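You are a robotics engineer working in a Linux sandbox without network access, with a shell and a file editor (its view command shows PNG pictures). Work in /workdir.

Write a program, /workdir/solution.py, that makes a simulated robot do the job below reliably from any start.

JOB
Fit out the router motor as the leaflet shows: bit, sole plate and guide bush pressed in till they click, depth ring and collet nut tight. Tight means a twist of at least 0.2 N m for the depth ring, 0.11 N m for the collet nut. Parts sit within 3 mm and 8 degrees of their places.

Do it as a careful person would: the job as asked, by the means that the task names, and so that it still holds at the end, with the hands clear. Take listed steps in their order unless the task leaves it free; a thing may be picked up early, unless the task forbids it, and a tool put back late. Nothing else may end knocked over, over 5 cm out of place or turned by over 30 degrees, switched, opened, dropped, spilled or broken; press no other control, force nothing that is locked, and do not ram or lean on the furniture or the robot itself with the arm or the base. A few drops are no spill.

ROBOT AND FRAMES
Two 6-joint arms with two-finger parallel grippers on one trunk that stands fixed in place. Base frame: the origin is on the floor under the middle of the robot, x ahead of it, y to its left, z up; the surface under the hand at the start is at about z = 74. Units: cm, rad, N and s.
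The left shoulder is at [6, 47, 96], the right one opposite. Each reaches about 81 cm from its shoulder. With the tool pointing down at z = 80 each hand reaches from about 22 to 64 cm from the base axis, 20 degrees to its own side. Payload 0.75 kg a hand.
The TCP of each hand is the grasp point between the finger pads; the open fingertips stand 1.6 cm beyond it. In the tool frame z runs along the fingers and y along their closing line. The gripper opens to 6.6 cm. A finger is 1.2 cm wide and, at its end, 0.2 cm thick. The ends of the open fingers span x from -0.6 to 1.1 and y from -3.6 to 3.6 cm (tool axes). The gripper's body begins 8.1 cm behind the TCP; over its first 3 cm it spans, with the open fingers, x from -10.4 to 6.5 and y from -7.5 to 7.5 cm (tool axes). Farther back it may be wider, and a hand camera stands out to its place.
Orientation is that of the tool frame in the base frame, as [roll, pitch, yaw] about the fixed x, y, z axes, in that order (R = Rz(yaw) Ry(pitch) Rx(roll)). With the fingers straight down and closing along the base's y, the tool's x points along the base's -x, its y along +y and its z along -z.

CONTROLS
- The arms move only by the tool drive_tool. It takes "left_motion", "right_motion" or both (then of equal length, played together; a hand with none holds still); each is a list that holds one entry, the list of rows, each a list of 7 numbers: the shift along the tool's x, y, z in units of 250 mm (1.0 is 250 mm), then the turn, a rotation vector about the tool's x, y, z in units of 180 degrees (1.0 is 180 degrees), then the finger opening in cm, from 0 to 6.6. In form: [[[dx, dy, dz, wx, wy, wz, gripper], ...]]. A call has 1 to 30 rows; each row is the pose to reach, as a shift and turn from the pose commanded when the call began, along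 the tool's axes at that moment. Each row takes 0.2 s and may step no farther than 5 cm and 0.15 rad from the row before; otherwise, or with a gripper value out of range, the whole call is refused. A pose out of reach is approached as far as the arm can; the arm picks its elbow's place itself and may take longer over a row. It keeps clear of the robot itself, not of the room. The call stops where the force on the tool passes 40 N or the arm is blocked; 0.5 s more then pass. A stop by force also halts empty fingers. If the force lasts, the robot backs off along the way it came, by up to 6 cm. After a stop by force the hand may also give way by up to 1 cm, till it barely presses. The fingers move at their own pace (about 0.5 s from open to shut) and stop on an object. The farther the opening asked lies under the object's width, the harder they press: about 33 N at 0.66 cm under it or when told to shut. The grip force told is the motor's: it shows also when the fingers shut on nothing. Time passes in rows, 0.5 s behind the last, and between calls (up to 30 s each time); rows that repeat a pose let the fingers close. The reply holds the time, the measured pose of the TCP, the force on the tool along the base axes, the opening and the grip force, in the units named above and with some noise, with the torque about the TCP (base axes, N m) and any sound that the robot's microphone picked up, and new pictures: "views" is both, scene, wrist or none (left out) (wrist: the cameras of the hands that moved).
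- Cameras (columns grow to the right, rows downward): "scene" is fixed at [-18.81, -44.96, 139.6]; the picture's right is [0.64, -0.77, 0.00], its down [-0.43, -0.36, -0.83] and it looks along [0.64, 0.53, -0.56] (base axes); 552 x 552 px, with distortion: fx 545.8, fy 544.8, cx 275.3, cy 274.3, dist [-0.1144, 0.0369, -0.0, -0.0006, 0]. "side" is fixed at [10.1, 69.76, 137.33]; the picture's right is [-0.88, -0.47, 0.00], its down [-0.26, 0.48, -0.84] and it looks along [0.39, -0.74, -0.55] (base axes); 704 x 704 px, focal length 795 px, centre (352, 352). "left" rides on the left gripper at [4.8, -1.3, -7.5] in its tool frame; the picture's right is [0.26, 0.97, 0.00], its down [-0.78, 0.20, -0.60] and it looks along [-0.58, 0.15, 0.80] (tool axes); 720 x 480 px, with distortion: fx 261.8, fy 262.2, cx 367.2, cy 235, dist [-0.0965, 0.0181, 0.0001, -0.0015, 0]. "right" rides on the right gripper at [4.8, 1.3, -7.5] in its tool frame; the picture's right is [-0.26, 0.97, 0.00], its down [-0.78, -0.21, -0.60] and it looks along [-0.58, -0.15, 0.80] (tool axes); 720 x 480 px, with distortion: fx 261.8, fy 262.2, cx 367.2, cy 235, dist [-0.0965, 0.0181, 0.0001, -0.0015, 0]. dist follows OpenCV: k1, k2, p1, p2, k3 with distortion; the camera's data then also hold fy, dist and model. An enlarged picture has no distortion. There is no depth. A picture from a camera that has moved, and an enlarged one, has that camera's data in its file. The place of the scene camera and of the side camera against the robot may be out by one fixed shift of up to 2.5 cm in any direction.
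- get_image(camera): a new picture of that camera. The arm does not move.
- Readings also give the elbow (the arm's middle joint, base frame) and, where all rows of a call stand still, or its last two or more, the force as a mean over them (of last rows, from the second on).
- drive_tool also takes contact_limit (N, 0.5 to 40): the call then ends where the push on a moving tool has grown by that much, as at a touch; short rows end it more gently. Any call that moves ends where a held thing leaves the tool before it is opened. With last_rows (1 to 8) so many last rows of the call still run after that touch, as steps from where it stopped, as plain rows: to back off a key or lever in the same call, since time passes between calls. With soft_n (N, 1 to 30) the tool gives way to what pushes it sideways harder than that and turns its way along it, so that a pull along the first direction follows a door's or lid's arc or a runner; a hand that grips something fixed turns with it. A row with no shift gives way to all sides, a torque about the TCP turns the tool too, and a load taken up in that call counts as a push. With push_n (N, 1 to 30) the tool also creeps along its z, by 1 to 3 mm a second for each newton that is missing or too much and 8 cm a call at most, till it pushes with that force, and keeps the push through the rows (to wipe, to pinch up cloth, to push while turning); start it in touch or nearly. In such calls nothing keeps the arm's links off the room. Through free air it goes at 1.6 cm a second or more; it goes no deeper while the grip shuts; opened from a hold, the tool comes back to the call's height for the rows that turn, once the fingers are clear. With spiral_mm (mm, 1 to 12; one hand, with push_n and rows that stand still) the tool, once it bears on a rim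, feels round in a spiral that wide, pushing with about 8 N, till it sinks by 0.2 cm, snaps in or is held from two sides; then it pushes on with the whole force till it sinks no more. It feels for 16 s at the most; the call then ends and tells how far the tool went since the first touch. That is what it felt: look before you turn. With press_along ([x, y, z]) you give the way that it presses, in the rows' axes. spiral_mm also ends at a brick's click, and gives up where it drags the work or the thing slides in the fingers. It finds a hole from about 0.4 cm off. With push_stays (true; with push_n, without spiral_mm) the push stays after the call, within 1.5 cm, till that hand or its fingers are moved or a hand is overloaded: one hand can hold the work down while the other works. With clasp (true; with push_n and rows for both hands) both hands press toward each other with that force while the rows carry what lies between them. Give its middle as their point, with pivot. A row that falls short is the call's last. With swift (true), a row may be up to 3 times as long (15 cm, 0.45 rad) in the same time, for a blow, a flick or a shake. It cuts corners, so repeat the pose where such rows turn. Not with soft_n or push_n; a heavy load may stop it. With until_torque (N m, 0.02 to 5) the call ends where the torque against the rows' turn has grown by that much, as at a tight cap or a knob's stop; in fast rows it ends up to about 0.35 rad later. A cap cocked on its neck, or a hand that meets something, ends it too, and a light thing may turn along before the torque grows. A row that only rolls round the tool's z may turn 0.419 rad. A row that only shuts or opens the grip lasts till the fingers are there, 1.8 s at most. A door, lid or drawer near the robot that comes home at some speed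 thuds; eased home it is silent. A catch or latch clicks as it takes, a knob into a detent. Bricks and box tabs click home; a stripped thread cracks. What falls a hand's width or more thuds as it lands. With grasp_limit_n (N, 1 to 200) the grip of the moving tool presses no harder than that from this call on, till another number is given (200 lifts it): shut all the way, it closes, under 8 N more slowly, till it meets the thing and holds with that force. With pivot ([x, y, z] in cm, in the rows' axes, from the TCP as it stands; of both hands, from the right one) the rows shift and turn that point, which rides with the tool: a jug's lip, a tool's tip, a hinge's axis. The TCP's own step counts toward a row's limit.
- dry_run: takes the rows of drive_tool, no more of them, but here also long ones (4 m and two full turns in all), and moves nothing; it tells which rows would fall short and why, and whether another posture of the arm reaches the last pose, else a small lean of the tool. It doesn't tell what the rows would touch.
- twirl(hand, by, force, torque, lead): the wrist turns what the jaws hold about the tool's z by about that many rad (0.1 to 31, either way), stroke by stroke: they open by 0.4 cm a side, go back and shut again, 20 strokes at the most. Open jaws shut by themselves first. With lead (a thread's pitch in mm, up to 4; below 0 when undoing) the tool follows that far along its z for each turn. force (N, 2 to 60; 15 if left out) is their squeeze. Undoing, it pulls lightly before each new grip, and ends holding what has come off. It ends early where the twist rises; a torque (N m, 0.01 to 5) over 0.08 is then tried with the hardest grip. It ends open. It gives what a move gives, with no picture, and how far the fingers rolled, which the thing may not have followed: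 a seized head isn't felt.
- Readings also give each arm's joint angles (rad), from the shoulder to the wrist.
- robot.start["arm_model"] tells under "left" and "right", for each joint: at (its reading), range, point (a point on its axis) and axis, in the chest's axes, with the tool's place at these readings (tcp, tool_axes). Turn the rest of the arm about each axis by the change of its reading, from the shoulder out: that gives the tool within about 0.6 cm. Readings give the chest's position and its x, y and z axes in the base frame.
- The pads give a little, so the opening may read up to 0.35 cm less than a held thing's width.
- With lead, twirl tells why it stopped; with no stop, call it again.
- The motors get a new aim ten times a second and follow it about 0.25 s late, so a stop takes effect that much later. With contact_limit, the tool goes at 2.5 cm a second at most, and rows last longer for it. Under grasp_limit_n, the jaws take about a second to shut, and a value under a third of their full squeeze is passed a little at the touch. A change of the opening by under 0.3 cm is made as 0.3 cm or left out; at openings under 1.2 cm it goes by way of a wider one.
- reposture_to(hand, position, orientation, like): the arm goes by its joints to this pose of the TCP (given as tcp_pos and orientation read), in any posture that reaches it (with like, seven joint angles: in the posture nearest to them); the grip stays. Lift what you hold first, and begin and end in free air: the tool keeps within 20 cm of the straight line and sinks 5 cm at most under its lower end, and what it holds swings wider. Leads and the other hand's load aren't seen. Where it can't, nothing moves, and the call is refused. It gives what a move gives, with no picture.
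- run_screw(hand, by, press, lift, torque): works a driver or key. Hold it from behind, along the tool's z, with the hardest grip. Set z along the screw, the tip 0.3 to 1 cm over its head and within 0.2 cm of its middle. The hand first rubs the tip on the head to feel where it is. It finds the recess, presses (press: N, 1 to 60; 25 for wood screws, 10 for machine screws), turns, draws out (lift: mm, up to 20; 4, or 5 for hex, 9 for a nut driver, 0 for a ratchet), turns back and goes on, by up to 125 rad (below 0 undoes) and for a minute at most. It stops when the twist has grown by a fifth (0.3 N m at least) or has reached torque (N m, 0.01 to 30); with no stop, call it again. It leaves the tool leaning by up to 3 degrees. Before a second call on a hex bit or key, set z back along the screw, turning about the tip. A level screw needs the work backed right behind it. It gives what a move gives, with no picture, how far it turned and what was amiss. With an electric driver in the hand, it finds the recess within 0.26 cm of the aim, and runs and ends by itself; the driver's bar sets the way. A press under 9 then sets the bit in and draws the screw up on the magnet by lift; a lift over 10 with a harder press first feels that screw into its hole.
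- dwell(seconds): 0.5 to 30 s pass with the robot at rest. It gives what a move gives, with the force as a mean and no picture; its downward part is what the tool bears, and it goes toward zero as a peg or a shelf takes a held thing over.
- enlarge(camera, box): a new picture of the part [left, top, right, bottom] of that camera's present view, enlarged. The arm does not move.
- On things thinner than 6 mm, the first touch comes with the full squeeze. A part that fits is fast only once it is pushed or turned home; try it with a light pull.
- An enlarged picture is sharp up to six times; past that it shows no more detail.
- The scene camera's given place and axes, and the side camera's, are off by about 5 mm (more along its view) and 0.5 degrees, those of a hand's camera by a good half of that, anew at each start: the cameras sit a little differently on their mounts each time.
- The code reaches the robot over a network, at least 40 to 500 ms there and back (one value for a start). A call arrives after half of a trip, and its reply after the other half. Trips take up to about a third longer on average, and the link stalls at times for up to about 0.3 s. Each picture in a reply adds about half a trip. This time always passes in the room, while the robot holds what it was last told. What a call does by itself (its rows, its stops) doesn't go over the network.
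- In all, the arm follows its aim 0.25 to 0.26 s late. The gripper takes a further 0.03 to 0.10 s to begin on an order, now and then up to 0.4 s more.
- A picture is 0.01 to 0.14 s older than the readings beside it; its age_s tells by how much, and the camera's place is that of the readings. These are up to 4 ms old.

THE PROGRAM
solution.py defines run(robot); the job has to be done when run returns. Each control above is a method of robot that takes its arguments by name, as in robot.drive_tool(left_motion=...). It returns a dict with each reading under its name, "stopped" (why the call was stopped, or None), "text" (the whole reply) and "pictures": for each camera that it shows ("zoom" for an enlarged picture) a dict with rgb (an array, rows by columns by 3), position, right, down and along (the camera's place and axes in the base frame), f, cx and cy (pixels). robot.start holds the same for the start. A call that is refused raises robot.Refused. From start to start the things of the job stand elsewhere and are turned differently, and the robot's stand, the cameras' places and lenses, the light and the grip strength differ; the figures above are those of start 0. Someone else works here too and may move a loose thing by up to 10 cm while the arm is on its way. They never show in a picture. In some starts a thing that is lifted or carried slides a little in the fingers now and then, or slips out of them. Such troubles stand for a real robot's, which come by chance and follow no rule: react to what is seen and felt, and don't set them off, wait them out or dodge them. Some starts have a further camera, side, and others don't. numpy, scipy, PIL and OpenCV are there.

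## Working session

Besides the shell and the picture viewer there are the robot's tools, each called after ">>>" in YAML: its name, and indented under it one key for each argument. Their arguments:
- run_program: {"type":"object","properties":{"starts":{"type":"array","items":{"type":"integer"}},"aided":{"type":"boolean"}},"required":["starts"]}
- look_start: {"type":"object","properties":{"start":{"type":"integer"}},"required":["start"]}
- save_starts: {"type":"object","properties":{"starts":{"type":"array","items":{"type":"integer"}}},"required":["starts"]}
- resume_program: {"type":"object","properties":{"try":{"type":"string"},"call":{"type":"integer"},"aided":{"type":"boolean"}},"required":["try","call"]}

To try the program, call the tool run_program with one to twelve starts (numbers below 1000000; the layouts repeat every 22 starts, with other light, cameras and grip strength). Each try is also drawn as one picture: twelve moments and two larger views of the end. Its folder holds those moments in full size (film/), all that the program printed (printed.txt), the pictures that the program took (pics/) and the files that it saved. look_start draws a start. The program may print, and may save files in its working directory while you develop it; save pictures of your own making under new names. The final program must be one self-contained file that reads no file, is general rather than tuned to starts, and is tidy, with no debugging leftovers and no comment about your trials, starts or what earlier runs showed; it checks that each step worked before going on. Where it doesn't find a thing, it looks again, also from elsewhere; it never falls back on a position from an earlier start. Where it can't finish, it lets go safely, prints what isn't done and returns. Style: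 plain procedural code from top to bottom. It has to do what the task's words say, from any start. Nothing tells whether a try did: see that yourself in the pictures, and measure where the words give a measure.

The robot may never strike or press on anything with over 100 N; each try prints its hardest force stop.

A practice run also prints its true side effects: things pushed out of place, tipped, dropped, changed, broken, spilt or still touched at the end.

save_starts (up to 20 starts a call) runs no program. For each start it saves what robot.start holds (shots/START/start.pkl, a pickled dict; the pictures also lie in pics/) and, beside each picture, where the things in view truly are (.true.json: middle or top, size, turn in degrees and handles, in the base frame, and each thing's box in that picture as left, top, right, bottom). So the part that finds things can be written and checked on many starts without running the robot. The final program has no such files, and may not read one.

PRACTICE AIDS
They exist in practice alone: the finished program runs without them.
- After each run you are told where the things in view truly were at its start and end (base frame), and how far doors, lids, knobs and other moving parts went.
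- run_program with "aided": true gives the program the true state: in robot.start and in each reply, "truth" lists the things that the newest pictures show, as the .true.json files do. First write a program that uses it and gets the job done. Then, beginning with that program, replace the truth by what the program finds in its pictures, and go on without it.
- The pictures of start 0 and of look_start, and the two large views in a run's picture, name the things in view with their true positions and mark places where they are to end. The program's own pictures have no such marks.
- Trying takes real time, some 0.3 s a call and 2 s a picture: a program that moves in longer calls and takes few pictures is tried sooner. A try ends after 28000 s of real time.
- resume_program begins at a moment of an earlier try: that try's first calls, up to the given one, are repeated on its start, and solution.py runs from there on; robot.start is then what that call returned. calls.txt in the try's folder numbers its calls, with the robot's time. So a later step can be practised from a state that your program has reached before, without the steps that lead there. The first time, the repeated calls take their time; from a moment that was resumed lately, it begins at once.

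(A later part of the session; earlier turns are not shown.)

```bash
cd /workdir && sed -n 560,1090p solution.py
```

```text
    goal = joints_for(hand, shift(30, 34 * SIDE[hand], 106) @ leaning(-0.4 * SIDE[hand], 0.3))
    return abs(goal - arms[hand].q).max() < 0.1 or travel(robot, hand, goal)


def reach_for(robot, hand, goal, opening=None):
    """Travels to joint angles with the fingers at an opening. The other hand is parked first if it is near the way."""
    other, way = OTHER[hand], np.linspace(arms[hand].q, goal, 8)
    if room_between(*arm_spheres(hand, way, OPEN), other, arms[other].q).min() < 9:
        park(robot, other)
    return (opening is None or open_to(robot, hand, opening)) and travel(robot, hand, goal)


# ---------------------------------------------------------------- seeing
# A shape is fitted by moving its edges onto the changes of colour in the pictures.

def camera_pose(picture):
    u, _, vt = np.linalg.svd(np.array([picture["right"], picture["down"], picture["along"]], float).T)
    return frame(picture["position"], u @ vt)


def place_view(view):
    """Sets the pose of a hand camera's view by the arm's calibration."""
    arm = arms[view.hand]
    view.tool = tool_at(view.hand, view.readings + arm.offset)
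    view.pose = view.tool @ arm.mount @ motion(arm.mount_error)
    return view


def take_view(robot, hand, window):
    picture = robot.enlarge(camera=hand, box=[int(round(edge)) for edge in window])["pictures"]["zoom"]
    readings = joints_for(hand, camera_pose(picture) @ inv(arms[hand].mount))
    image = cv2.GaussianBlur(picture["rgb"].astype(np.float32), (0, 0), 0.8)
    return place_view(Record(hand=hand, readings=readings, opening=arms[hand].opening, image=image, slopes=None,
                             focal=picture["f"], centre=np.array([picture["cx"], picture["cy"]])))


def look_at(robot, hand, point, radius):
    """An enlarged view of what lies within the radius of a point."""
    arm = arms[hand]
    x, y, depth = apply(inv(tool_at(hand) @ arm.mount @ motion(arm.mount_error)), point)
    middle = cv2.projectPoints(np.array([[x, y, depth]]), np.zeros(3), np.zeros(3), *arm.lens)[0].ravel()
    half = np.clip(arm.lens[0][0, 0] * radius / depth, 40, 240) * np.array([1.5, 1])
    middle = np.clip(middle, half, (720, 480) - half)
    return take_view(robot, hand, [*(middle - half), *(middle + half)])


def pixels(view, points):
    seen = apply(inv(view.pose), points)
    return view.focal * seen[..., :2] / np.maximum(seen[..., 2:], 1e-3) + view.centre


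def on_level(view, pixel, height):
    """Where the ray through a pixel meets a level plane."""
    way = view.pose[:3, :3] @ np.r_[(pixel - view.centre) / view.focal, 1]
    return spot(view.pose) + way * (height - view.pose[2, 3]) / way[2]


def outline(shape, eye, spacing):
    """Points on a shape's edges, and the edges' directions there."""
    points, ways = [], []
    for kind, start, *sizes in shape.edges:
        if kind == "rim":
            count = max(8, int(2 * np.pi * sizes[0] / spacing))
            circle = turn(Z, (np.arange(count) + 0.5) * 2 * np.pi / count)
            points.append(start + sizes[0] * circle[:, :3, X])
            ways.append(circle[:, :3, Y])
            continue
        segments = [(start, sizes[0] - start)]
        if kind == "flank":
            x, y = eye[:2] - start[:2]
            angles = np.arctan2(y, x) + np.arccos(min(1, sizes[0] / np.hypot(x, y))) * np.array([-1, 1])
            segments = [(start + sizes[0] * way, np.array([0, 0, sizes[1]])) for way in turn(Z, angles)[:, :3, X]]
        for foot, way in segments:
            steps = np.linspace(0, 1, max(1, int(norm(way) / spacing)) + 2)[1:-1]
            points.append(foot + steps[:, None] * way)
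            ways.append(np.tile(way / norm(way), (len(steps), 1)))
    return np.vstack(points), np.vstack(ways)


def edges_in_view(view, shape, pose, screens, spacing=5):
    """The edge points that show: in the shape's frame, as pixels, and their normals in the picture."""
    eye = apply(inv(pose), spot(view.pose))
    scale = view.focal / norm(eye - shape.middle)
    points, ways = outline(shape, eye, spacing / scale)
    places = apply(pose, points)
    seen = pixels(view, places)
    along = (pixels(view, apply(pose, points + 0.01 * ways)) - seen) / 0.01
    length = norm(along, axis=1)
    keep = ((seen > 3) & (seen < np.array(view.image.shape[1::-1]) - 4)).all(1) & (length > 0.2 * scale)
    keep[keep] = ~hidden(shape, points[keep], eye, 0.03)
    for screen, at in screens:
        keep[keep] = ~hidden(screen, apply(inv(at), places[keep]), apply(inv(at), spot(view.pose)), -0.03)
    return points[keep], seen[keep], along[keep, ::-1] * (-1, 1) / length[keep, None]


def changes_across(view, seen, normals, reach):
    """Offsets along each normal at which the colour changes fastest, and their weights."""
    offsets = np.arange(-reach - 2, reach + 3)
    colours = 0
    for aside in (-1.5, 0, 1.5):
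        at = seen[:, None] + offsets[:, None] * normals[:, None] + aside * normals[:, None, ::-1] * (1, -1)
        colours = colours + cv2.remap(view.image, at.astype(np.float32), None, cv2.INTER_LINEAR, borderMode=cv2.BORDER_REPLICATE) / 3
    slope = norm(colours[:, 2:] - colours[:, :-2], axis=2) / 2
    a, b, c = slope[:, :-2], slope[:, 1:-1], slope[:, 2:]
    peak = (b >= a) & (b > c)
    return offsets[2:-2] + peak * 0.5 * (a - c) / np.minimum(a - 2 * b + c, -1e-6), peak * b * b / (b * b + 36)


def fit(views, shape, pose, doubt, reach=16, screens=()):
    """Fits a shape near a pose. Doubt is how far off it may be along and about the base's axes.

    Returns the pose, the share of edge points that were found, and the covariance about the shape's middle.
    """
    pivot, prior = frame(apply(pose, shape.middle)), np.diag(1 / np.square(doubt))
    finest = max(1, *(shape.rough * view.focal / norm(spot(view.pose) - spot(pivot)) for view in views))
    change, blur = np.zeros(6), max(finest, reach / 2)

    def moved(by):
        return pivot @ motion(by) @ inv(pivot) @ pose

    while True:
        rows = []
        for view in views:
            points, seen, normals = edges_in_view(view, shape, moved(change), screens)
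            if len(points) > 2:
                rates = ((pixels(view, apply(moved(change + 1e-4 * np.eye(6)), points)) - seen) * normals).sum(2).T / 1e-4
                rows.append((rates, *changes_across(view, seen, normals, int(2 * blur) + 2)))
        if not rows:
            return pose, 0.0, inv(prior)
        rates, offsets, weights = (np.vstack(column) for column in zip(*rows))
        step = np.zeros(6)
        for _ in range(5):
            pull = weights * np.exp(-0.5 * ((offsets - (rates @ step)[:, None]) / blur) ** 2)
            found = pull.sum(1) / (pull.sum(1) + 0.15)
            weighted = rates.T * found / (8 * blur ** 2)
            step = np.linalg.solve(weighted @ rates + prior, weighted @ ((pull * offsets).sum(1) / (pull.sum(1) + 1e-9)) - prior @ change)
        change += step
        if blur <= finest:
            return moved(change), float(found.mean()), inv(weighted @ rates + prior)
        blur = max(finest, 0.7 * blur)


def slide(view, shape, pose, reach, screens=()):
    """Slides a shape across the view, by up to reach cm, to where its edges match best. Returns pose and score."""
    _, seen, normals = edges_in_view(view, shape, pose, screens, 7)
    if len(seen) < 3:
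        return pose, 0.0
    if view.slopes is None:
        small = cv2.pyrDown(view.image)
        across, down = cv2.Sobel(small, -1, 1, 0) / 8, cv2.Sobel(small, -1, 0, 1) / 8
        slopes = np.array([norm(across * np.cos(a) + down * np.sin(a), axis=2) for a in np.arange(8) * np.pi / 8], np.float32)
        slopes = np.maximum(slopes - 1.2 * np.roll(slopes, 4, 0), 0)
        view.slopes = np.array([cv2.GaussianBlur(slope / (slope + 8), (0, 0), 1.2) for slope in slopes])
    step = 2 * apply(inv(view.pose) @ pose, shape.middle)[2] / view.focal
    span = int(np.clip(reach / step, 1, 90))
    padded = np.pad(view.slopes, ((0, 0), (span, span), (span, span)))
    ways = np.round(np.arctan2(normals[:, 1], normals[:, 0]) * 8 / np.pi).astype(int) % 8
    scores = sum(padded[way, row:row + 2 * span + 1, column:column + 2 * span + 1]
                 for way, (column, row) in zip(ways, np.round(seen / 2).astype(int)))
    row, column = np.unravel_index(scores.argmax(), scores.shape)
    return frame(view.pose[:3, :2] @ (column - span, row - span) * step) @ pose, float(scores.max() / len(seen))


def fingers_in(view):
    return finger_shape(view.opening), view.tool


# ---------------------------------------------------------------- calibration

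def wake(robot):
    for hand in HANDS:
        picture = robot.start["pictures"][hand]
        matrix = np.array([[picture["f"], 0, picture["cx"]], [0, picture.get("fy", picture["f"]), picture["cy"]], [0, 0, 1]])
        arms[hand] = Record(offset=np.zeros(6), sag=SAG, drag=DRAG, grip=OPEN, load=None, mount_error=np.zeros(6),
                            mount=inv(read_pose(robot.start, hand)) @ camera_pose(picture),
                            lens=(matrix, np.array(picture.get("dist", np.zeros(5)), float)))
    things["trunk"] = np.eye(4)
    note(robot.start)
    for hand in HANDS:
        take_command(robot, hand)


def sight_motor(robot, hand, guess, reach):
    """Looks at the motor near a guessed pose. Returns the view, with what it shows, or None."""
    motor = SHAPES["motor"]
    view = look_at(robot, hand, apply(guess, (0, 0, 7)), 11 + reach / 3)
    middle = frame(apply(guess, motor.middle), view.pose[:3, :3])
    ray = spot(middle) - spot(view.pose)
    options = [frame(farther * ray) @ middle @ turn(Z, roll) @ inv(middle) @ guess
               for farther in (-0.08, 0, 0.08) for roll in (-0.1, -0.05, 0, 0.05, 0.1)]
    options = sorted((slide(view, motor, pose, reach, [fingers_in(view)]) for pose in options), key=lambda option: -option[1])
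    fits = [fit([view], motor, pose, (2, 2, 2, 0.08, 0.08, 0.08), 24, [fingers_in(view)]) for pose, _ in options[:3]]
    pose, found, spread = max(fits, key=lambda result: result[1])
    view.motor, view.spread = inv(view.pose) @ pose, spread
    return view if found > 0.55 else None


def find_motor(robot, hand):
    """Finds the motor by its orange body, from one lookout after another."""
    for y, yaw, tilt in ((16, -30, 35), (24, -50, 40), (10, 0, 25), (20, -20, 50)):
        travel(robot, hand, joints_for(hand, shift(32, y * SIDE[hand], 104) @ leaning(yaw * DEG * SIDE[hand], tilt * DEG)))
        view = take_view(robot, hand, (0, 0, 720, 480))
        orange = cv2.inRange(cv2.cvtColor(view.image.astype(np.uint8), cv2.COLOR_RGB2HSV), (5, 150, 70), (18, 255, 255))
        _, _, stats, centres = cv2.connectedComponentsWithStats(cv2.morphologyEx(orange, cv2.MORPH_OPEN, np.ones((3, 3))))
        for blob in 1 + np.argsort(-stats[1:, cv2.CC_STAT_AREA])[:5]:
            sighting = sight_motor(robot, hand, shift(*on_level(view, centres[blob], 80.5)[:2], 74), 5)
            if sighting:
                return sighting
    return None


def adjust(sightings):
    """Finds the joint offsets, camera mounts and motor pose that explain all sightings of the motor."""
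    pivot = frame(SHAPES["motor"].middle)
    doubts = np.r_[np.tile(np.r_[0.01, 0.01, 0.01, 0.06, 0.02, 0.06, [0.2] * 3, [0.008] * 3], 2), 50, 50, 0.3, 0.05]
    weights = [np.linalg.cholesky(inv(view.spread + np.diag(np.square([0.07] * 3 + [0.003] * 3)))).T for view in sightings]

    def misfits(values):
        for hand, own in zip(HANDS, values[:24].reshape(2, 12)):
            arms[hand].q += own[:6] - arms[hand].offset
            arms[hand].offset, arms[hand].mount_error = own[:6].copy(), own[6:].copy()
        fitted["motor"] = shift(*values[24:27] + (48, 0, 74)) @ turn(Z, values[27])
        return np.concatenate([values / doubts] + [weight @ vector_of(inv(fitted["motor"] @ pivot) @ place_view(view).pose @ view.motor @ pivot)
                                                   for view, weight in zip(sightings, weights)])

    misfits(least_squares(misfits, np.zeros(28), x_scale=doubts, loss="soft_l1", f_scale=2.5).x)


def calibrate(robot):
    """Views the motor from several postures of each arm, to learn where hands and cameras truly are."""
    sightings = []
    for hand in HANDS:
        park(robot, OTHER[hand])
        first = find_motor(robot, hand)
        if not first:
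            return False
        sightings.append(first)
        adjust(sightings)
        for yaw, tilt, roll, away in ((0, 28, 55, 24), (0, 28, -55, 24), (-35, 52, 0, 21), (35, 52, 0, 21), (0, 42, 0, 16), (45, 66, 0, 20)):
            middle = apply(fitted["motor"], (0, 0, 8))
            extra = np.arange(0, 13, 3)
            poses = frame(middle) @ leaning(bearing(hand, middle) + yaw * DEG * SIDE[hand], tilt * DEG) @ turn(Z, roll * DEG) @ shift(z=-away - extra)
            options = joints_for(hand, poses)
            options = options[reachable(options) & (room(hand, options) > 3) & (spot(poses)[:, 2] > 91)]
            if len(options) and travel(robot, hand, options[0]):
                view = sight_motor(robot, hand, fitted["motor"], 4)
                if view:
                    sightings.append(view)
                    adjust(sightings)
    return all(sum(view.hand == hand for view in sightings) >= 3 for hand in HANDS)


# ---------------------------------------------------------------- finding the parts

def tipped(name, axis, degrees):
    """The pose of a thing that has tipped by an angle and lies on the bench at the origin."""
    pose = turn(axis, degrees * DEG)
    return shift(*-apply(pose, SHAPES[name].middle)[:2], -apply(pose, SHAPES[name].corners)[:, 2].min()) @ pose


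CELL = 0.2
MAP_X, MAP_Y = np.arange(18, 92, CELL), np.arange(-52, 56, CELL)
LEVELS = (0.2, 0.6, 1.1, 1.7, 2.4, 3.9, 8.85)
LOOKOUTS = ((30, 20, -10, 0), (30, 20, -10, 28), (48, 26, -90, 25), (48, 28, -90, 0), (48, 42, -80, -8), (40, 40, 0, 15))
ROUND = turn(Z, np.arange(0, 360, 10) * DEG)
TURNED = ("ring", "collet", "nut", "bit", "bush")    # the parts that look the same all round
LAID_OUT = {"block": np.eye(4), "sole": shift(z=1.4), **dict.fromkeys(("base", "ring", "nut", "bush", "collet"), np.eye(4))}
IN_BLOCK = {"bit": shift(z=0.4), "shield": shift(0, -5.1, 0.5) @ turn(Z, np.pi / 2)}
FALLEN = {name: [tipped(name, *tip) for tip in tips] for name, tips in {
    "block": [], "ring": [], "collet": [(Y, 90), (Y, 180)], "nut": [(Y, 90), (Y, 180)], "bit": [(Y, 88.5)],
    "base": [(Y, 90), (Y, -90), (X, 79.5), (X, -79.5)], "shield": [(Y, 90), (X, 90), (X, 0)],
    "sole": [(X, 0), (X, 90), (X, 180)], "bush": [(Y, 123), (Y, 180)]}.items()}
PROPPED = {name: [tipped(name, *tip) for tip in tips] for name, tips in {    # with one side up on the block or the jig
    "ring": [(Y, 22)], "shield": [(Y, 65)], "sole": [(X, 14), (Y, 22), (X, 194), (Y, 202)]}.items()}
STANDING = (0.6, 0.6, 0.1, 0.005, 0.005, 0.15)    # the doubt about the pose of a thing that rests on the bench
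LEANING = (0.6, 0.6, 0.3, 0.1, 0.1, 0.15)         # and of one that may lean on something
SURE, FAINT = 0.72, 0.5                           # the share of its outline by which a thing is known, or known again
bench = Record(clear=None, ends=None, surveys=0)  # clear: for each cell of the map, how far it is from anything but bare bench


def bare_bench(views):
    """For each view of one camera, which pixels show the green bench."""
    hues = [cv2.medianBlur(np.log((view.image[..., 1:2] + 4) / (view.image[..., ::2] + 4))[..., [0, 1, 1]], 5)[..., :2] for view in views]
    samples = np.vstack([hue[::8, ::8].reshape(-1, 2) for hue in hues])
    green = np.median(samples[samples[:, 0] > 0.6 * np.percentile(samples[:, 0], 90)], axis=0)
    masks = []
    for view, hue in zip(views, hues):
        mask = (norm(hue - green, axis=2) < 0.17).astype(np.float32)
        usual = cv2.blur(view.image[..., 1] * mask, (61, 61)) / (cv2.blur(mask, (61, 61)) + 1e-6)
        masks.append(mask * (view.image[..., 1] > 0.68 * usual))
    return masks


def filled(views, masks, height):
    """For each cell of the map, how surely it is filled at this height: no view looks through it to the bench."""
    cells = np.stack(np.meshgrid(MAP_X, MAP_Y, bench_height() + height, indexing="ij"), -1)[:, :, 0]
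    through = seen = 0
    for view, mask in zip(views, masks):
        at = pixels(view, cells).astype(np.float32)
        through = through + cv2.remap(mask, at, None, cv2.INTER_LINEAR)
        seen = seen + cv2.remap(np.ones_like(mask), at, None, cv2.INTER_LINEAR)
    return np.exp(-3 * through / (seen + 0.01))


def cell_at(points):
    rows, columns = np.round((points[..., 0] - MAP_X[0]) / CELL), np.round((points[..., 1] - MAP_Y[0]) / CELL)
    return np.clip(rows, 0, len(MAP_X) - 1).astype(int), np.clip(columns, 0, len(MAP_Y) - 1).astype(int)


def place_leaflet(occupied):
    """Finds the leaflet's stand behind the motor, and the wall behind that, by their footprints."""
    front = np.array([(-9.65, y, 0) for y in np.linspace(-20, 20, 21)])
    ends = np.array([(x, y, 0) for x in np.linspace(-8, 0, 5) for y in (-21, 21)])
    inward = np.vstack([np.tile((1, 0, 0), (len(front), 1)), -np.sign(ends) * (0, 1, 0)])
    x, y, yaw = grid(np.arange(14, 30, 0.7), np.arange(-18, 18, 0.7), np.arange(-12, 13, 2) * DEG)
    poses = fitted["motor"] @ shift(x, y) @ turn(Z, yaw)
    inside, outside = (occupied[cell_at(apply(poses, np.vstack([front, ends]) + step * inward))].mean(1) for step in (0.6, -0.6))
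    things["leaflet"] = poses[np.argmax(inside - outside)]
    things["wall"] = shift(MAP_X[np.flatnonzero(occupied.mean(1) < 0.7).max()], 0, bench_height())


def screens_for(view, name):
    """What may hide the named thing in a view."""
    return [fingers_in(view)] + [(SHAPES[other], pose) for other, pose in {**things, **fitted}.items() if other not in (name, "wall", "trunk")]


def match(views, name, poses, doubt, shape=None, tries=4):
    """Fits a thing from the likeliest of the poses in the views that show it best. Returns the best score and pose."""
    shape, middle = shape or SHAPES[name], apply(poses[0], SHAPES[name].middle)

    def worth(view):
        inside = (abs(pixels(view, middle) - (360, 240)) < (350, 230)).all()
        return inside and len(edges_in_view(view, shape, poses[0], screens_for(view, name))[0])

    views, best = [view for view in sorted(views, key=worth, reverse=True)[:3] if worth(view)], (0.0, poses[0])
    screens = [screens_for(view, name) for view in views]
    slid = [[slide_level(view, shape, pose, hiding) for view, hiding in zip(views, screens)] for pose in poses]
    for index in np.argsort([-sum(score for _, score in starts) for starts in slid])[:tries if views else 0]:
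        fits = [fit([view], shape, start, doubt, 10, hiding) for view, hiding, (start, _) in zip(views, screens, slid[index])]
        pose = max(fits, key=lambda result: result[1])[0]
        resting = settled(shape, pose, poses[index])
        score = np.mean([found for _, found, _ in fits]) - 0.1 * max(abs(apply(pose, shape.middle) - apply(resting, shape.middle))[2] - 0.4, 0)
        buried = name != "block" and "block" in things and distances(SHAPES["block"], apply(inv(things["block"]) @ resting, [shape.middle]))[0] < 0
        if score > best[0] and not buried:
            best = score, resting
    return best


def slide_level(view, shape, pose, screens):
    """Like slide, for a thing that keeps its height."""
    slid, score = slide(view, shape, pose, 0.5 + shape.size / 2.5, screens)
    ray = apply(slid, shape.middle) - spot(view.pose)
    return frame(ray * (pose[2, 3] - slid[2, 3]) / ray[2]) @ slid, score


def settled(shape, pose, guess):
    """Brings a fitted pose to the level of the guess, and to its posture unless it clearly leans."""
    change = pose @ inv(guess)
    if lean_of(change) < 0.1:
        pose = frame(apply(pose, shape.middle)) @ turn(Z, yaw_of(change)) @ frame(-apply(guess, shape.middle)) @ guess
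    return shift(z=apply(guess, shape.corners)[:, 2].min() - apply(pose, shape.corners)[:, 2].min()) @ pose


def unexplained(fills, level):
    """A level of the map without the things that are known and without what lies off the bench."""
    known = np.zeros(fills[level].shape, np.uint8)
    for name, pose in {**things, **fitted}.items():
        corners = apply(pose, SHAPES[name].corners)
        if corners[:, 2].min() < bench_height() + level + 0.5 < corners[:, 2].max() + 0.6:
            outline = cv2.convexHull(np.stack(cell_at(corners)[::-1], 1).astype(np.int32))
            cv2.fillConvexPoly(known, outline, 1)
            cv2.polylines(known, [outline], True, 1, 15 if name in ("leaflet", "wall") else 5)
    return fills[level] * (1 - known) * bench.ends


def headed(name, postures):
    """The postures turned to every heading that makes a difference."""
    return np.vstack([ROUND[:1 if name in TURNED and abs(posture[2, 2]) > 0.99 else 36] @ posture for posture in postures])


def likely_places(fills, name, postures, count):
    """Where the map, level by level, looks most like the thing with free space round it. Returns the poses to try at each place."""
    shape, left = SHAPES[name], {level: unexplained(fills, level) for level in LEVELS}
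    span = np.arange(-int(shape.size / CELL) - 7, int(shape.size / CELL) + 8) * CELL
    poses, likeness, places = headed(name, postures), -9, []
    for pose in poses[::2] if len(poses) > 36 else poses[:18]:
        responses = []
        for level in LEVELS:
            cells = np.stack(np.meshgrid(span, span, level, indexing="ij"), -1).reshape(-1, 3)
            away = distances(shape, apply(inv(pose), cells)).reshape(len(span), -1)
            inside, around = away < 0.05, (away > 0.3) & (away < 1.2)
            if inside.any():
                responses.append(cv2.filter2D(left[level], -1, inside / inside.sum() - around / around.sum()))
        likeness = np.maximum(likeness, np.mean(responses, 0))
    for _ in range(count):
        row, column = np.unravel_index(likeness.argmax(), likeness.shape)
        cv2.circle(likeness, (int(column), int(row)), int(shape.size / CELL) + 4, -9, -1)
        places.append(shift(MAP_X[row], MAP_Y[column], bench_height()) @ poses)
    return places


def map_bench(views):
    """Maps the bench from views of both cameras. Returns how surely each cell is filled, level by level."""
    views = sorted(views, key=lambda view: view.hand)
    masks = sum((bare_bench([view for view in views if view.hand == hand]) for hand in HANDS), [])
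    fills = {level: filled(views, masks, level) for level in LEVELS}
    bare = (np.minimum(fills[0.2], fills[1.1]) < 0.6).astype(np.uint8)
    bench.clear = cv2.distanceTransform(bare, cv2.DIST_L2, 3) * CELL
    patch = max(cv2.findContours(bare, cv2.RETR_EXTERNAL, cv2.CHAIN_APPROX_SIMPLE)[0], key=cv2.contourArea)
    bench.ends = cv2.erode(cv2.fillConvexPoly(0 * bare, cv2.convexHull(patch), 1), np.ones((9, 9)))
    place_leaflet(fills[0.2] > 0.7)
    return fills


def viewpoints(hand, point):
    """Joint angles from which the hand's camera sees a point from near by: up to two, from different sides."""
    yaw, tilt, away = grid(bearing(hand, point) + np.arange(-120, 121, 20) * DEG, np.array([0, 15, 30]) * DEG, (16, 19, 23, 28))
    tools = leaning(yaw, tilt)
    sight = (tools @ arms[hand].mount)[:, :3, Z] + (0, 0, -0.4)
    sight *= (away / norm(sight, axis=1))[:, None]
    tools[:, :3, 3] = point - sight - spot(tools @ arms[hand].mount)
    options, chosen = joints_for(hand, tools), []
    hidden_by = room_for(point - np.linspace(2.5 / away, 1, 15).T[..., None] * sight[:, None], 0.0) < 1
    costs = np.where(reachable(options) & (room(hand, options, OPEN, alone=True) > 3), strain(options) + away / 6 + 5 * hidden_by, np.inf)
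    while len(chosen) < 2 and np.isfinite(costs.min()):
        chosen.append(options[costs.argmin()])
        costs[abs(yaw - yaw[costs.argmin()]) < 70 * DEG] = np.inf
    return chosen


def close_views(robot, point, radius):
    views = []
    for hand in sorted(HANDS, key=lambda hand: norm(point - shoulder(hand))):
        for q in viewpoints(hand, point):
            if len(views) < 2 and reach_for(robot, hand, q, OPEN):
                views.append(look_at(robot, hand, point, radius))
    return views


def recognise(views, name, poses):
    """The score and pose of a thing in close views, as it rests or, if that fits clearly better, as it leans."""
    shape = SHAPES[name]
    score, pose = match(views, name, poses, STANDING, tries=10)
    if name == "collet":
        ends = np.array([pose, pose @ about(shape.middle, turn(X, np.pi))])
        return match(views, name, np.vstack(ends[:, None] @ ROUND[:6]), STANDING, SLIT_COLLET, 12)
    if name in PROPPED:
        poses = np.vstack([poses, shift(*apply(poses[0], shape.middle)[:2], bench_height()) @ headed(name, PROPPED[name])])
    leaning_score, leaning_pose = match(views, name, poses, LEANING, tries=10)
    return (leaning_score, leaning_pose) if leaning_score > score + 0.06 else (score, pose)


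def red_only(view):
    red, green, blue = np.moveaxis(view.image, 2, 0)
    mask = (red > 1.6 * green + 10) & (green - blue < 0.25 * (red - blue))
    return Record(**{**vars(view), "image": cv2.GaussianBlur(np.float32(60 * np.dstack([mask] * 3)), (0, 0), 1), "slopes": None})


def red_spots(reds):
    """Up to three places over the bench where two or more views show something red, the surest first."""
    points, spots = [], []
    for view in reds:
        _, _, stats, centres = cv2.connectedComponentsWithStats(np.uint8(view.image[..., 0] > 30))
        points += [on_level(view, centre, bench_height() + height)
                   for centre in centres[1:][stats[1:, cv2.CC_STAT_AREA] > 30] for height in np.arange(0.4, 21, 0.15)]
    points = np.array([(0, 0, 0), *points], float)
    votes = sum(cv2.remap(cv2.GaussianBlur(view.image[..., 0], (0, 0), view.focal / 100), pixels(view, points[:, None]).astype(np.float32),
                          None, cv2.INTER_LINEAR)[:, 0] for view in reds)
    votes = votes * (abs(points[:, Y]) < 46) * bench.ends[cell_at(points)] * (distances(SHAPES["leaflet"], apply(inv(things["leaflet"]), points)) > -0.5)
    while len(spots) < 3 and votes.max() > 70:
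        spots.append(points[votes.argmax()])
        votes[norm(points - spots[-1], axis=1) < 4] = 0
    return spots


def recognise_bit(views):
    """The score and pose of the bit in close views. It is known by its red cutter, as its bright shank mirrors the bench."""
    reds = [red_only(view) for view in views]
    spots = red_spots(reds)
    if not spots:
        return 0.0, np.eye(4)

    def likeness(pose):
        return (pose[2, 3] > bench_height() - 0.2) * sum(slide(view, shape, pose, 0.25, screens_for(view, "bit"))[1]
                                                        for shape, both in ((SHAPES["bit"], views), (CUTTER, reds)) for view in both)

    pose = frame(spots[0] - CUTTER.middle)
    for headings, tilts in ((range(0, 360, 12), range(8, 140, 12)), (range(0, 360, 45), (0, 3, 6, 10, 15, 180))):
        heading, tilt = grid(headings, tilts) * DEG
        pose = max(pose @ about(CUTTER.middle, turn(Z, heading) @ turn(Y, tilt)), key=likeness)
        fits = [fit(reds, CUTTER, pose @ shift(z=along), (0.4, 0.4, 0.4, 0.005, 0.005, 0.005), 24, screens_for(views[0], "bit")) for along in (-0.6, 0, 0.6)]
        pose, found, _ = max(fits, key=lambda result: result[1])
    return found, pose


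def survey(robot, wanted, lost=None):
    """Looks the bench over from above and notes where the wanted things are. The lost one may have fallen."""
    views, aside = [], (0, 1, -1)[bench.surveys % 3]
    bench.surveys += 1
    for hand in HANDS[::-1]:
        park(robot, OTHER[hand])
        open_to(robot, hand, OPEN)
        for x, y, yaw, tilt in LOOKOUTS:
            q = joints_for(hand, shift(x + 2 * aside, (y + 4 * aside) * SIDE[hand], 106) @ leaning((yaw + 15 * aside) * DEG * SIDE[hand], tilt * DEG))
            if reachable(q) and travel(robot, hand, q):
                views += [take_view(robot, hand, window) for window in ((0, 0, 360, 240), (360, 0, 720, 240))]
    for name in wanted:
        things.pop(name, None)
    fills = map_bench(views)
    for name in [name for name in LAID_OUT if name in wanted and name != lost]:
        for poses in likely_places(fills, name, [LAID_OUT[name]], 5):
            score, pose = match(views, name, poses, STANDING)
            if score > SURE:
                things[name] = pose
                break
    for name in sorted(wanted, key=lambda name: (name in IN_BLOCK, name == lost)):
        if name in IN_BLOCK and name != lost and "block" in things:
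            things[name] = things["block"] @ IN_BLOCK[name]
        elif name not in things:
            search(robot, name, views, fills)
    if "sole" in things and abs(things["sole"][2, 3] - bench_height() - LAID_OUT["sole"][2, 3]) < 0.1:
        things["rest"] = things["sole"] @ inv(LAID_OUT["sole"])


def sightings_of(robot, name, views, fills):
    """Looks closely at the likeliest places of a thing, in whatever way it may lie there. Yields score and pose for each."""
    if name == "bit":
        for point in red_spots([red_only(view) for view in views]):
            yield recognise_bit(close_views(robot, point, 6))
        return
    places = likely_places(fills, name, ([LAID_OUT[name]] if name in LAID_OUT else []) + FALLEN[name], 9)
```

```bash
cd /workdir && sed -n 1090,1340p solution.py
```

```text
    places = likely_places(fills, name, ([LAID_OUT[name]] if name in LAID_OUT else []) + FALLEN[name], 9)
    if name in IN_BLOCK and "block" in things:
        places.insert(0, [things["block"] @ IN_BLOCK[name]])
        places += [things["block"] @ shift(0, y, 1.8) @ headed(name, FALLEN[name][:1]) for y in (0, -3, 3, -6, 6)]
    ranks = [0.01 * order - match(views, name, poses, STANDING)[0] for order, poses in enumerate(places)]
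    places = [places[order] for order in np.argsort(ranks)[:4]]
    if name in PARTS and PARTS[name].on in fitted:
        places.append([seat_of(name)])
    for poses in places:
        yield recognise(close_views(robot, apply(poses[0], SHAPES[name].middle), SHAPES[name].size + 1.5), name, poses)


def search(robot, name, views, fills):
    best = FAINT + 0.05
    for score, pose in sightings_of(robot, name, views, fills):
        if score > best:
            best, things[name] = score, pose
        if score > SURE - 0.08:
            break


# ---------------------------------------------------------------- choosing grips
# The motor is beyond the reach of an upright hand, so each part is taken with the lean that its seat needs.

def touches(height, tilts, headings=(0,), pasts=(0,), creep=0.0):
    """Tool poses in a part's frame, with the fingertips' lower corner at the height and so far past the middle."""
    heading, past, tilt = grid(headings, pasts, tilts)
    return turn(Z, heading * DEG) @ shift(past + creep * (tilt - 30), 0, height) @ leaning(0, tilt * DEG) @ shift(-0.75, 0, -1.6)


def grips(height, tilts, headings=(0,), pasts=(0,)):
    """Like touches, but with the middle of the pads on the part at every tilt."""
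    return touches(height, tilts, headings, pasts, 0.018)


def pinches(heights, past, headings=(0,), tilts=range(0, 360, 15)):
    """Tool poses from all round a part's axis, with the fingertips' farther corner so far past it."""
    height, heading, tilt = grid(heights, headings, np.array(tilts) * DEG)
    across = np.sign(np.sin(tilt).round(6)) * (past - 0.6 * abs(np.cos(tilt)))
    return turn(Z, heading * DEG) @ shift(across, 0, height) @ leaning(0, tilt) @ shift(-0.1, 0, -1.6)


def by_the_ends(name, holds):
    return about(SHAPES[name].middle, turn(X, np.pi / 2)) @ holds


TILTS = (10, 20, 30, 35, 40, 45, 50, 55, 60)
# on: what a part sits on; seat: where; alike: the least turn in degrees that leaves it looking the same.
# Heights above the seat: hover, to pass over the rest; entry, where it may first catch; loose, where it is let go.
PARTS = {
    "ring": Record(on="motor", seat=(0, 0, 8.57), alike=10, width=5.9, hover=9.3, entry=5.47, loose=0.65, grips=grips(0.35, TILTS)),
    "collet": Record(on="motor", seat=(0, 0, 14.86), alike=10, width=1.2, hover=3.2, entry=1.79, loose=0.55, grips=grips(1.65, TILTS)),
    "nut": Record(on="motor", seat=(0, 0, 15.63), alike=10, width=2.65, hover=3.2, entry=1.6, loose=0.45, grips=grips(0.7, TILTS)),
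    "bit": Record(on="motor", seat=(0, 0, 14.8), alike=10, width=1.0, hover=4.4, entry=2.85, loose=0.6, grips=grips(4.7, TILTS + (65, 70))),
    "base": Record(on="motor", seat=(0, 0, 9.92), alike=360, width=5.85, hover=12.5, entry=4.12, loose=0.15,
                   grips=np.vstack([touches(3.7, range(45, 71, 5), (0, 180), (-4.1,), 0.125), grips(3.3, range(35, 71, 5), (90, -90))])),
    "shield": Record(on="base", seat=(-2.475, 0, 4.13), alike=180, width=0.3, hover=6.4, entry=4.94, loose=2.3,
                     grips=grips(3.8, TILTS + (65, 70), (90,), (0, -1.3))),
    "sole": Record(on="base", seat=(0, 0, 9.05), alike=180, width=5.82, hover=3.2, entry=0.55, loose=0.2,
                   grips=touches(0.25, TILTS, (90,), (0, -1.5))),
    "bush": Record(on="sole", seat=(0, 0, 0.4), alike=10, width=1.7, hover=3.2, entry=1.82, loose=0.1, grips=grips(0.75, TILTS)),
}
RESCUE = {    # further grips, for a part that has fallen over, and last ones, for a part that is hemmed in
    "ring": [pinches((0.35,), 0.6, (0,), range(-60, 61, 15))],
    "collet": [pinches((1.3, 2.1), 0.42), by_the_ends("collet", pinches((1.28,), 0.3, (0, 180), (90,)))],
    "nut": [pinches((1.1,), 0.85), by_the_ends("nut", pinches((1.1,), 0.5, (0, 180), (90,)))],
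    "bit": [pinches((5,), 0.35), pinches((0.8, 2.4, 5.8), 0.3)],
    "base": [PARTS["base"].grips @ turn(Z, np.pi), pinches((2.2,), 0.7, (0, 90, 180, 270)), pinches((6,), -0.8, (0, 180))],
    "shield": [np.vstack([pinches((4.1,), 0.12), pinches((3.7,), 0, (90,))]), pinches((0.7, 2.4), 0.12),
               by_the_ends("shield", pinches((0.8, 2.4, 4), 0.12))],
    "sole": [pinches((0.12, 0.65), 0.6, (90,)), *(shift(y=y) @ pinches((0.12, 0.65), 0.6, (90,)) for y in (-2.5, 2.5))],
    "bush": [pinches((1.0,), 0.5, (0,), range(-75, 76, 15)), pinches((0.45,), 0.6, (0,), range(105, 256, 15))]}
SCREWED = {    # the thread's pitch, the twist (N m) that shows it has come home, and the grips for turning
    "ring": Record(pitch=0.3, twist=0.5, grips=grips(0.3, range(30, 61, 5), pasts=(0.35,))),
    "nut": Record(pitch=0.125, twist=0.3, grips=grips(0.5, range(30, 61, 5), pasts=(0.35,)))}
PRESSED = {    # the height of the face that is pressed, and the opening of the fingers for it
    "bit": Record(face=6.4, opening=0.0), "sole": Record(face=0.77, opening=3.6), "bush": Record(face=0.39, opening=2.05)}
AT_BENCH = ((0.2, 0), (0, 2.5), (0, 6), (3, 0))    # how far up and how far back the tool goes from a grip on the bench


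def seat_of(name):
    return fitted[PARTS[name].on] @ frame(PARTS[name].seat)


def upright(pose):
    return lean_of(pose) < 0.5


def width_of(name, holds):
    """How wide the part is between the fingers."""
    whole = (name == "shield") | (abs(holds[..., Z, Y]) > 0.7) | (name == "bush") & (holds[..., Z, Z] > 0.2)
    return np.where(whole, np.ptp(holds[..., :3, Y] @ SHAPES[name].corners.T, axis=-1), PARTS[name].width)


def gape(width):
    return np.minimum(OPEN, width + 1.6)


def grip_sets(name, pose):
    """The usual grips for a part in this pose, and all grips in which the hand keeps clear of it."""
    further, spheres = np.vstack(RESCUE[name]), np.vstack([hand_spheres(hand) for hand in HANDS])
    points = apply(further, spheres[:, :3] + np.multiply.outer(gape(width_of(name, further)), spheres[:, 4:] * (0, 0.5, 0)))
    clear = (distances(SHAPES[name], points.reshape(-1, 3)).reshape(len(further), -1) - spheres[:, 3]).min(1) > 0.1
    usual = np.arange(len(further)) < (0 if upright(pose) else len(RESCUE[name][0]))
    return [np.vstack([PARTS[name].grips, further[chosen]]) for chosen in (clear & usual, clear)]


def effort(hand, tools, ways, openings, name, worth=True):
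    """What it costs to work on the named part from each tool pose: strain, nearness and past misses. Infinite if it can't be done."""
    costs, good = np.full(tools.shape[:-2], np.inf), worth & (tools[..., 2, Z] < -0.2)
    q = joints_for(hand, np.stack([shift(z=up) @ tools[good] @ shift(z=-back) for up, back in ways], 1))
    good[good] = within = reachable(q).all(1)
    if good.any():
        openings = np.repeat(np.broadcast_to(openings, good.shape)[good], len(ways))
        gaps = room(hand, q[within].reshape(-1, 6), openings, (name,), alone=True).reshape(-1, len(ways)).min(1)
        costs[good] = strain(q[within]).mean(1) + np.where(gaps > 0.1, 2 * np.maximum(1.2 - gaps, 0) ** 2, np.inf)
    for tool in (tool for missed_by, tool in misses if missed_by == hand):
        costs += 4 * np.exp(-norm((tools - tool)[..., :3, 2:] * (4, 0.3), axis=(-2, -1)) ** 2)
    return costs


def best_turns(hand, name, poses, holds, ways, openings):
    """For each pose of a part and each way to hold it: the least effort, and the pose turned about its axis to suit that."""
    turns = ROUND[::PARTS[name].alike // 10]
    tools = poses[..., None, None, :, :] @ turns[:, None] @ holds
    slopes = abs(tools[..., 2, Y])
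    costs = effort(hand, tools, ways, openings, name, slopes < slopes.min(-2, keepdims=True) + 0.08)
    return costs.min(-2), poses[..., None, :, :] @ turns[costs.argmin(-2)]


def picking(hand, name, poses, holds):
    return best_turns(hand, name, poses, holds, AT_BENCH, gape(width_of(name, holds)))


def fitting(hand, name, holds):
    part = PARTS[name]
    costs, seats = best_turns(hand, name, seat_of(name), holds, ((part.loose, 0), (part.hover, 0), (part.loose, 3)), width_of(name, holds) + 0.3)
    off_centre = norm((holds @ shift(0.75, 0, 1.6))[:, :2, 3], axis=1)
    steep = np.maximum(-holds[:, 2, 2] - np.cos(35 * DEG), 0)
    return costs + 0.5 * np.maximum(off_centre - 0.6, 0) + 4 * steep, seats


def free_places(name, posture):
    """Places on the bench with room for the part and the hand, the handiest first."""
    places = shift(*grid(np.arange(30, 60, 2.0), np.arange(-36, 40, 2.0)), bench_height())
    gaps = np.minimum(bench.clear[cell_at(spot(places))], room_for(spot(places)[:, None] + (0, 0, 0.5), 0.0, (name,)))
    gaps -= norm(apply(posture, SHAPES[name].corners)[:, :2], axis=1).max()
    costs = np.where(gaps > 1, np.hypot(places[:, 0, 3] - 42, abs(places[:, 1, 3]) - 18) - 3 * np.minimum(gaps, 4), np.inf)
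    chosen = []
    while len(chosen) < 10 and np.isfinite(costs.min()):
        chosen.append(places[costs.argmin()])
        costs[norm(spot(places) - spot(chosen[-1]), axis=1) < 7] = np.inf
    return chosen


def best_place(name, holds):
    """Where to set a part down so that it can be taken anew: upright if that can be done, else on its side.

    Holds gives, for each hand, the ways to hold it and their costs. Returns cost, hand, index of the hold and pose.
    """
    best, least = (np.inf, None, None, None), min(costs.min() for _, costs in holds.values())
    for posture in [np.eye(4)] * (name != "bit") + [posture for posture in FALLEN[name] if abs(posture[2, 2]) < 0.6]:
        grips = grip_sets(name, posture)[0]
        fits = {hand: fitting(hand, name, grips)[0] for hand in HANDS}
        for count, place in enumerate(free_places(name, posture) if np.isfinite(least) and best[0] > least + 12 else ()):
            poses, later = place @ headed(name, [posture]), fits
            if not upright(posture) and name not in IN_BLOCK:
                later = {hand: np.minimum(fits[hand], 4 + picking(hand, name, place @ headed(name, [np.eye(4)]), grips)[0].min(0)) for hand in HANDS}
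            onward = np.min([picking(hand, name, poses, grips)[0] + later[hand] for hand in HANDS], (0, 2))
            for hand, (ways, costs) in holds.items():
                efforts, turned = picking(hand, name, poses, ways)
                totals = costs + efforts + np.minimum(onward, 50)[:, None]
                index = np.unravel_index(totals.argmin(), totals.shape)
                if totals[index] < best[0]:
                    best = totals[index], hand, index[1], turned[index]
            if best[0] < least + min(costs.min() for costs in later.values()) + 0.7 + 0.3 * count:
                break
    return best


def plan(name, grips):
    """Chooses hand and grip for a part. Where no grip serves both bench and motor, also a place to set it down in between."""
    picks = {hand: picking(hand, name, things[name], grips) for hand in HANDS}
    totals = {hand: picks[hand][0] + fitting(hand, name, grips)[0] for hand in HANDS}
    hand = min(HANDS, key=lambda hand: totals[hand].min())
    cost, hold, place = totals[hand].min(), totals[hand].argmin(), None
    bother = 8 if name in IN_BLOCK else 2
    if cost > bother + 2:
        detour = best_place(name, {hand: (grips, picks[hand][0] + bother) for hand in HANDS})
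        if detour[0] < cost:
            cost, hand, hold, place = detour
    return Record(cost=cost, hand=hand, grip=grips[hold], pose=picks[hand][1][hold], place=place) if np.isfinite(cost) else None


# ---------------------------------------------------------------- picking up and setting down

def holding(hand):
    arm = arms[hand]
    if arm.load and arm.opening < 0.3 * PARTS[arm.load[0]].width:
        arm.load = None
    return arm.load is not None


def look_again(robot, hand, name, pose, reach):
    """Finds a part that stands before the hand. Returns the share of its outline that shows, and its pose."""
    shape = SHAPES[name]
    view = look_at(robot, hand, apply(pose, shape.middle), shape.size + reach)
    screens = screens_for(view, name)
    if name == "bit" and not upright(pose):
        shape, view = CUTTER, red_only(view)
    lean = 0.003 if name not in IN_BLOCK and min(abs(lean_of(pose) - lean_of(flat)) for flat in [np.eye(4)] + FALLEN[name]) < 0.1 else 0.05
    pose, found, _ = fit([view], shape, slide(view, shape, pose, reach, screens)[0], (0.3, 0.3, 0.3, lean, lean, 0.1), 16, screens)
    return found, pose


def fit_load(hand, views, screens):
    """Finds how the held part lies in the fingers now. Returns whether it shows."""
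    arm, (name, held) = arms[hand], arms[hand].load
    shape, tool, pads = SHAPES[name], tool_at(hand), shift(z=1)
    swung = tool @ pads @ turn(Y, np.array([-0.14, 0, 0.14])) @ inv(pads) @ held
    starts = [tool @ held] + [slide(view, shape, pose, 0.8, screens)[0] for view in views for pose in swung]
    fits = [fit(views, shape, start, (0.15, 0.15, 0.15, 0.05, 0.05, 0.05), 24, screens) for start in starts]
    pose, found, _ = max(fits, key=lambda result: result[1] + 0.03 * (result is fits[0]))
    if found > FAINT:
        arm.load = name, inv(tool) @ pose
    return found > FAINT


def look_at_load(robot, hand):
    name, held = arms[hand].load
    view = look_at(robot, hand, apply(tool_at(hand) @ held, SHAPES[name].middle), SHAPES[name].size + 0.8)
    return fit_load(hand, [view], [fingers_in(view)])


def let_go(robot, hand):
    """Opens the fingers just enough and draws them back."""
    arms[hand].load = None
    set_grip(robot, hand, min(OPEN, arms[hand].opening + 1))
    withdraw(robot, hand)


def pick(robot, name, hand, grip, pose):
    """Takes a part from where it stands and lifts it clear. A part that isn't where it was seen is forgotten."""
    arm, width = arms[hand], width_of(name, grip)
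    if not reach_for(robot, hand, joints_for(hand, pose @ grip @ shift(z=-6)), gape(width)):
        return False
    for back, reach in ((3, 1.5), (1.2, 0.4)):
        found, seen = look_again(robot, hand, name, pose, reach)
        if found < FAINT:
            break
        pose = seen
```

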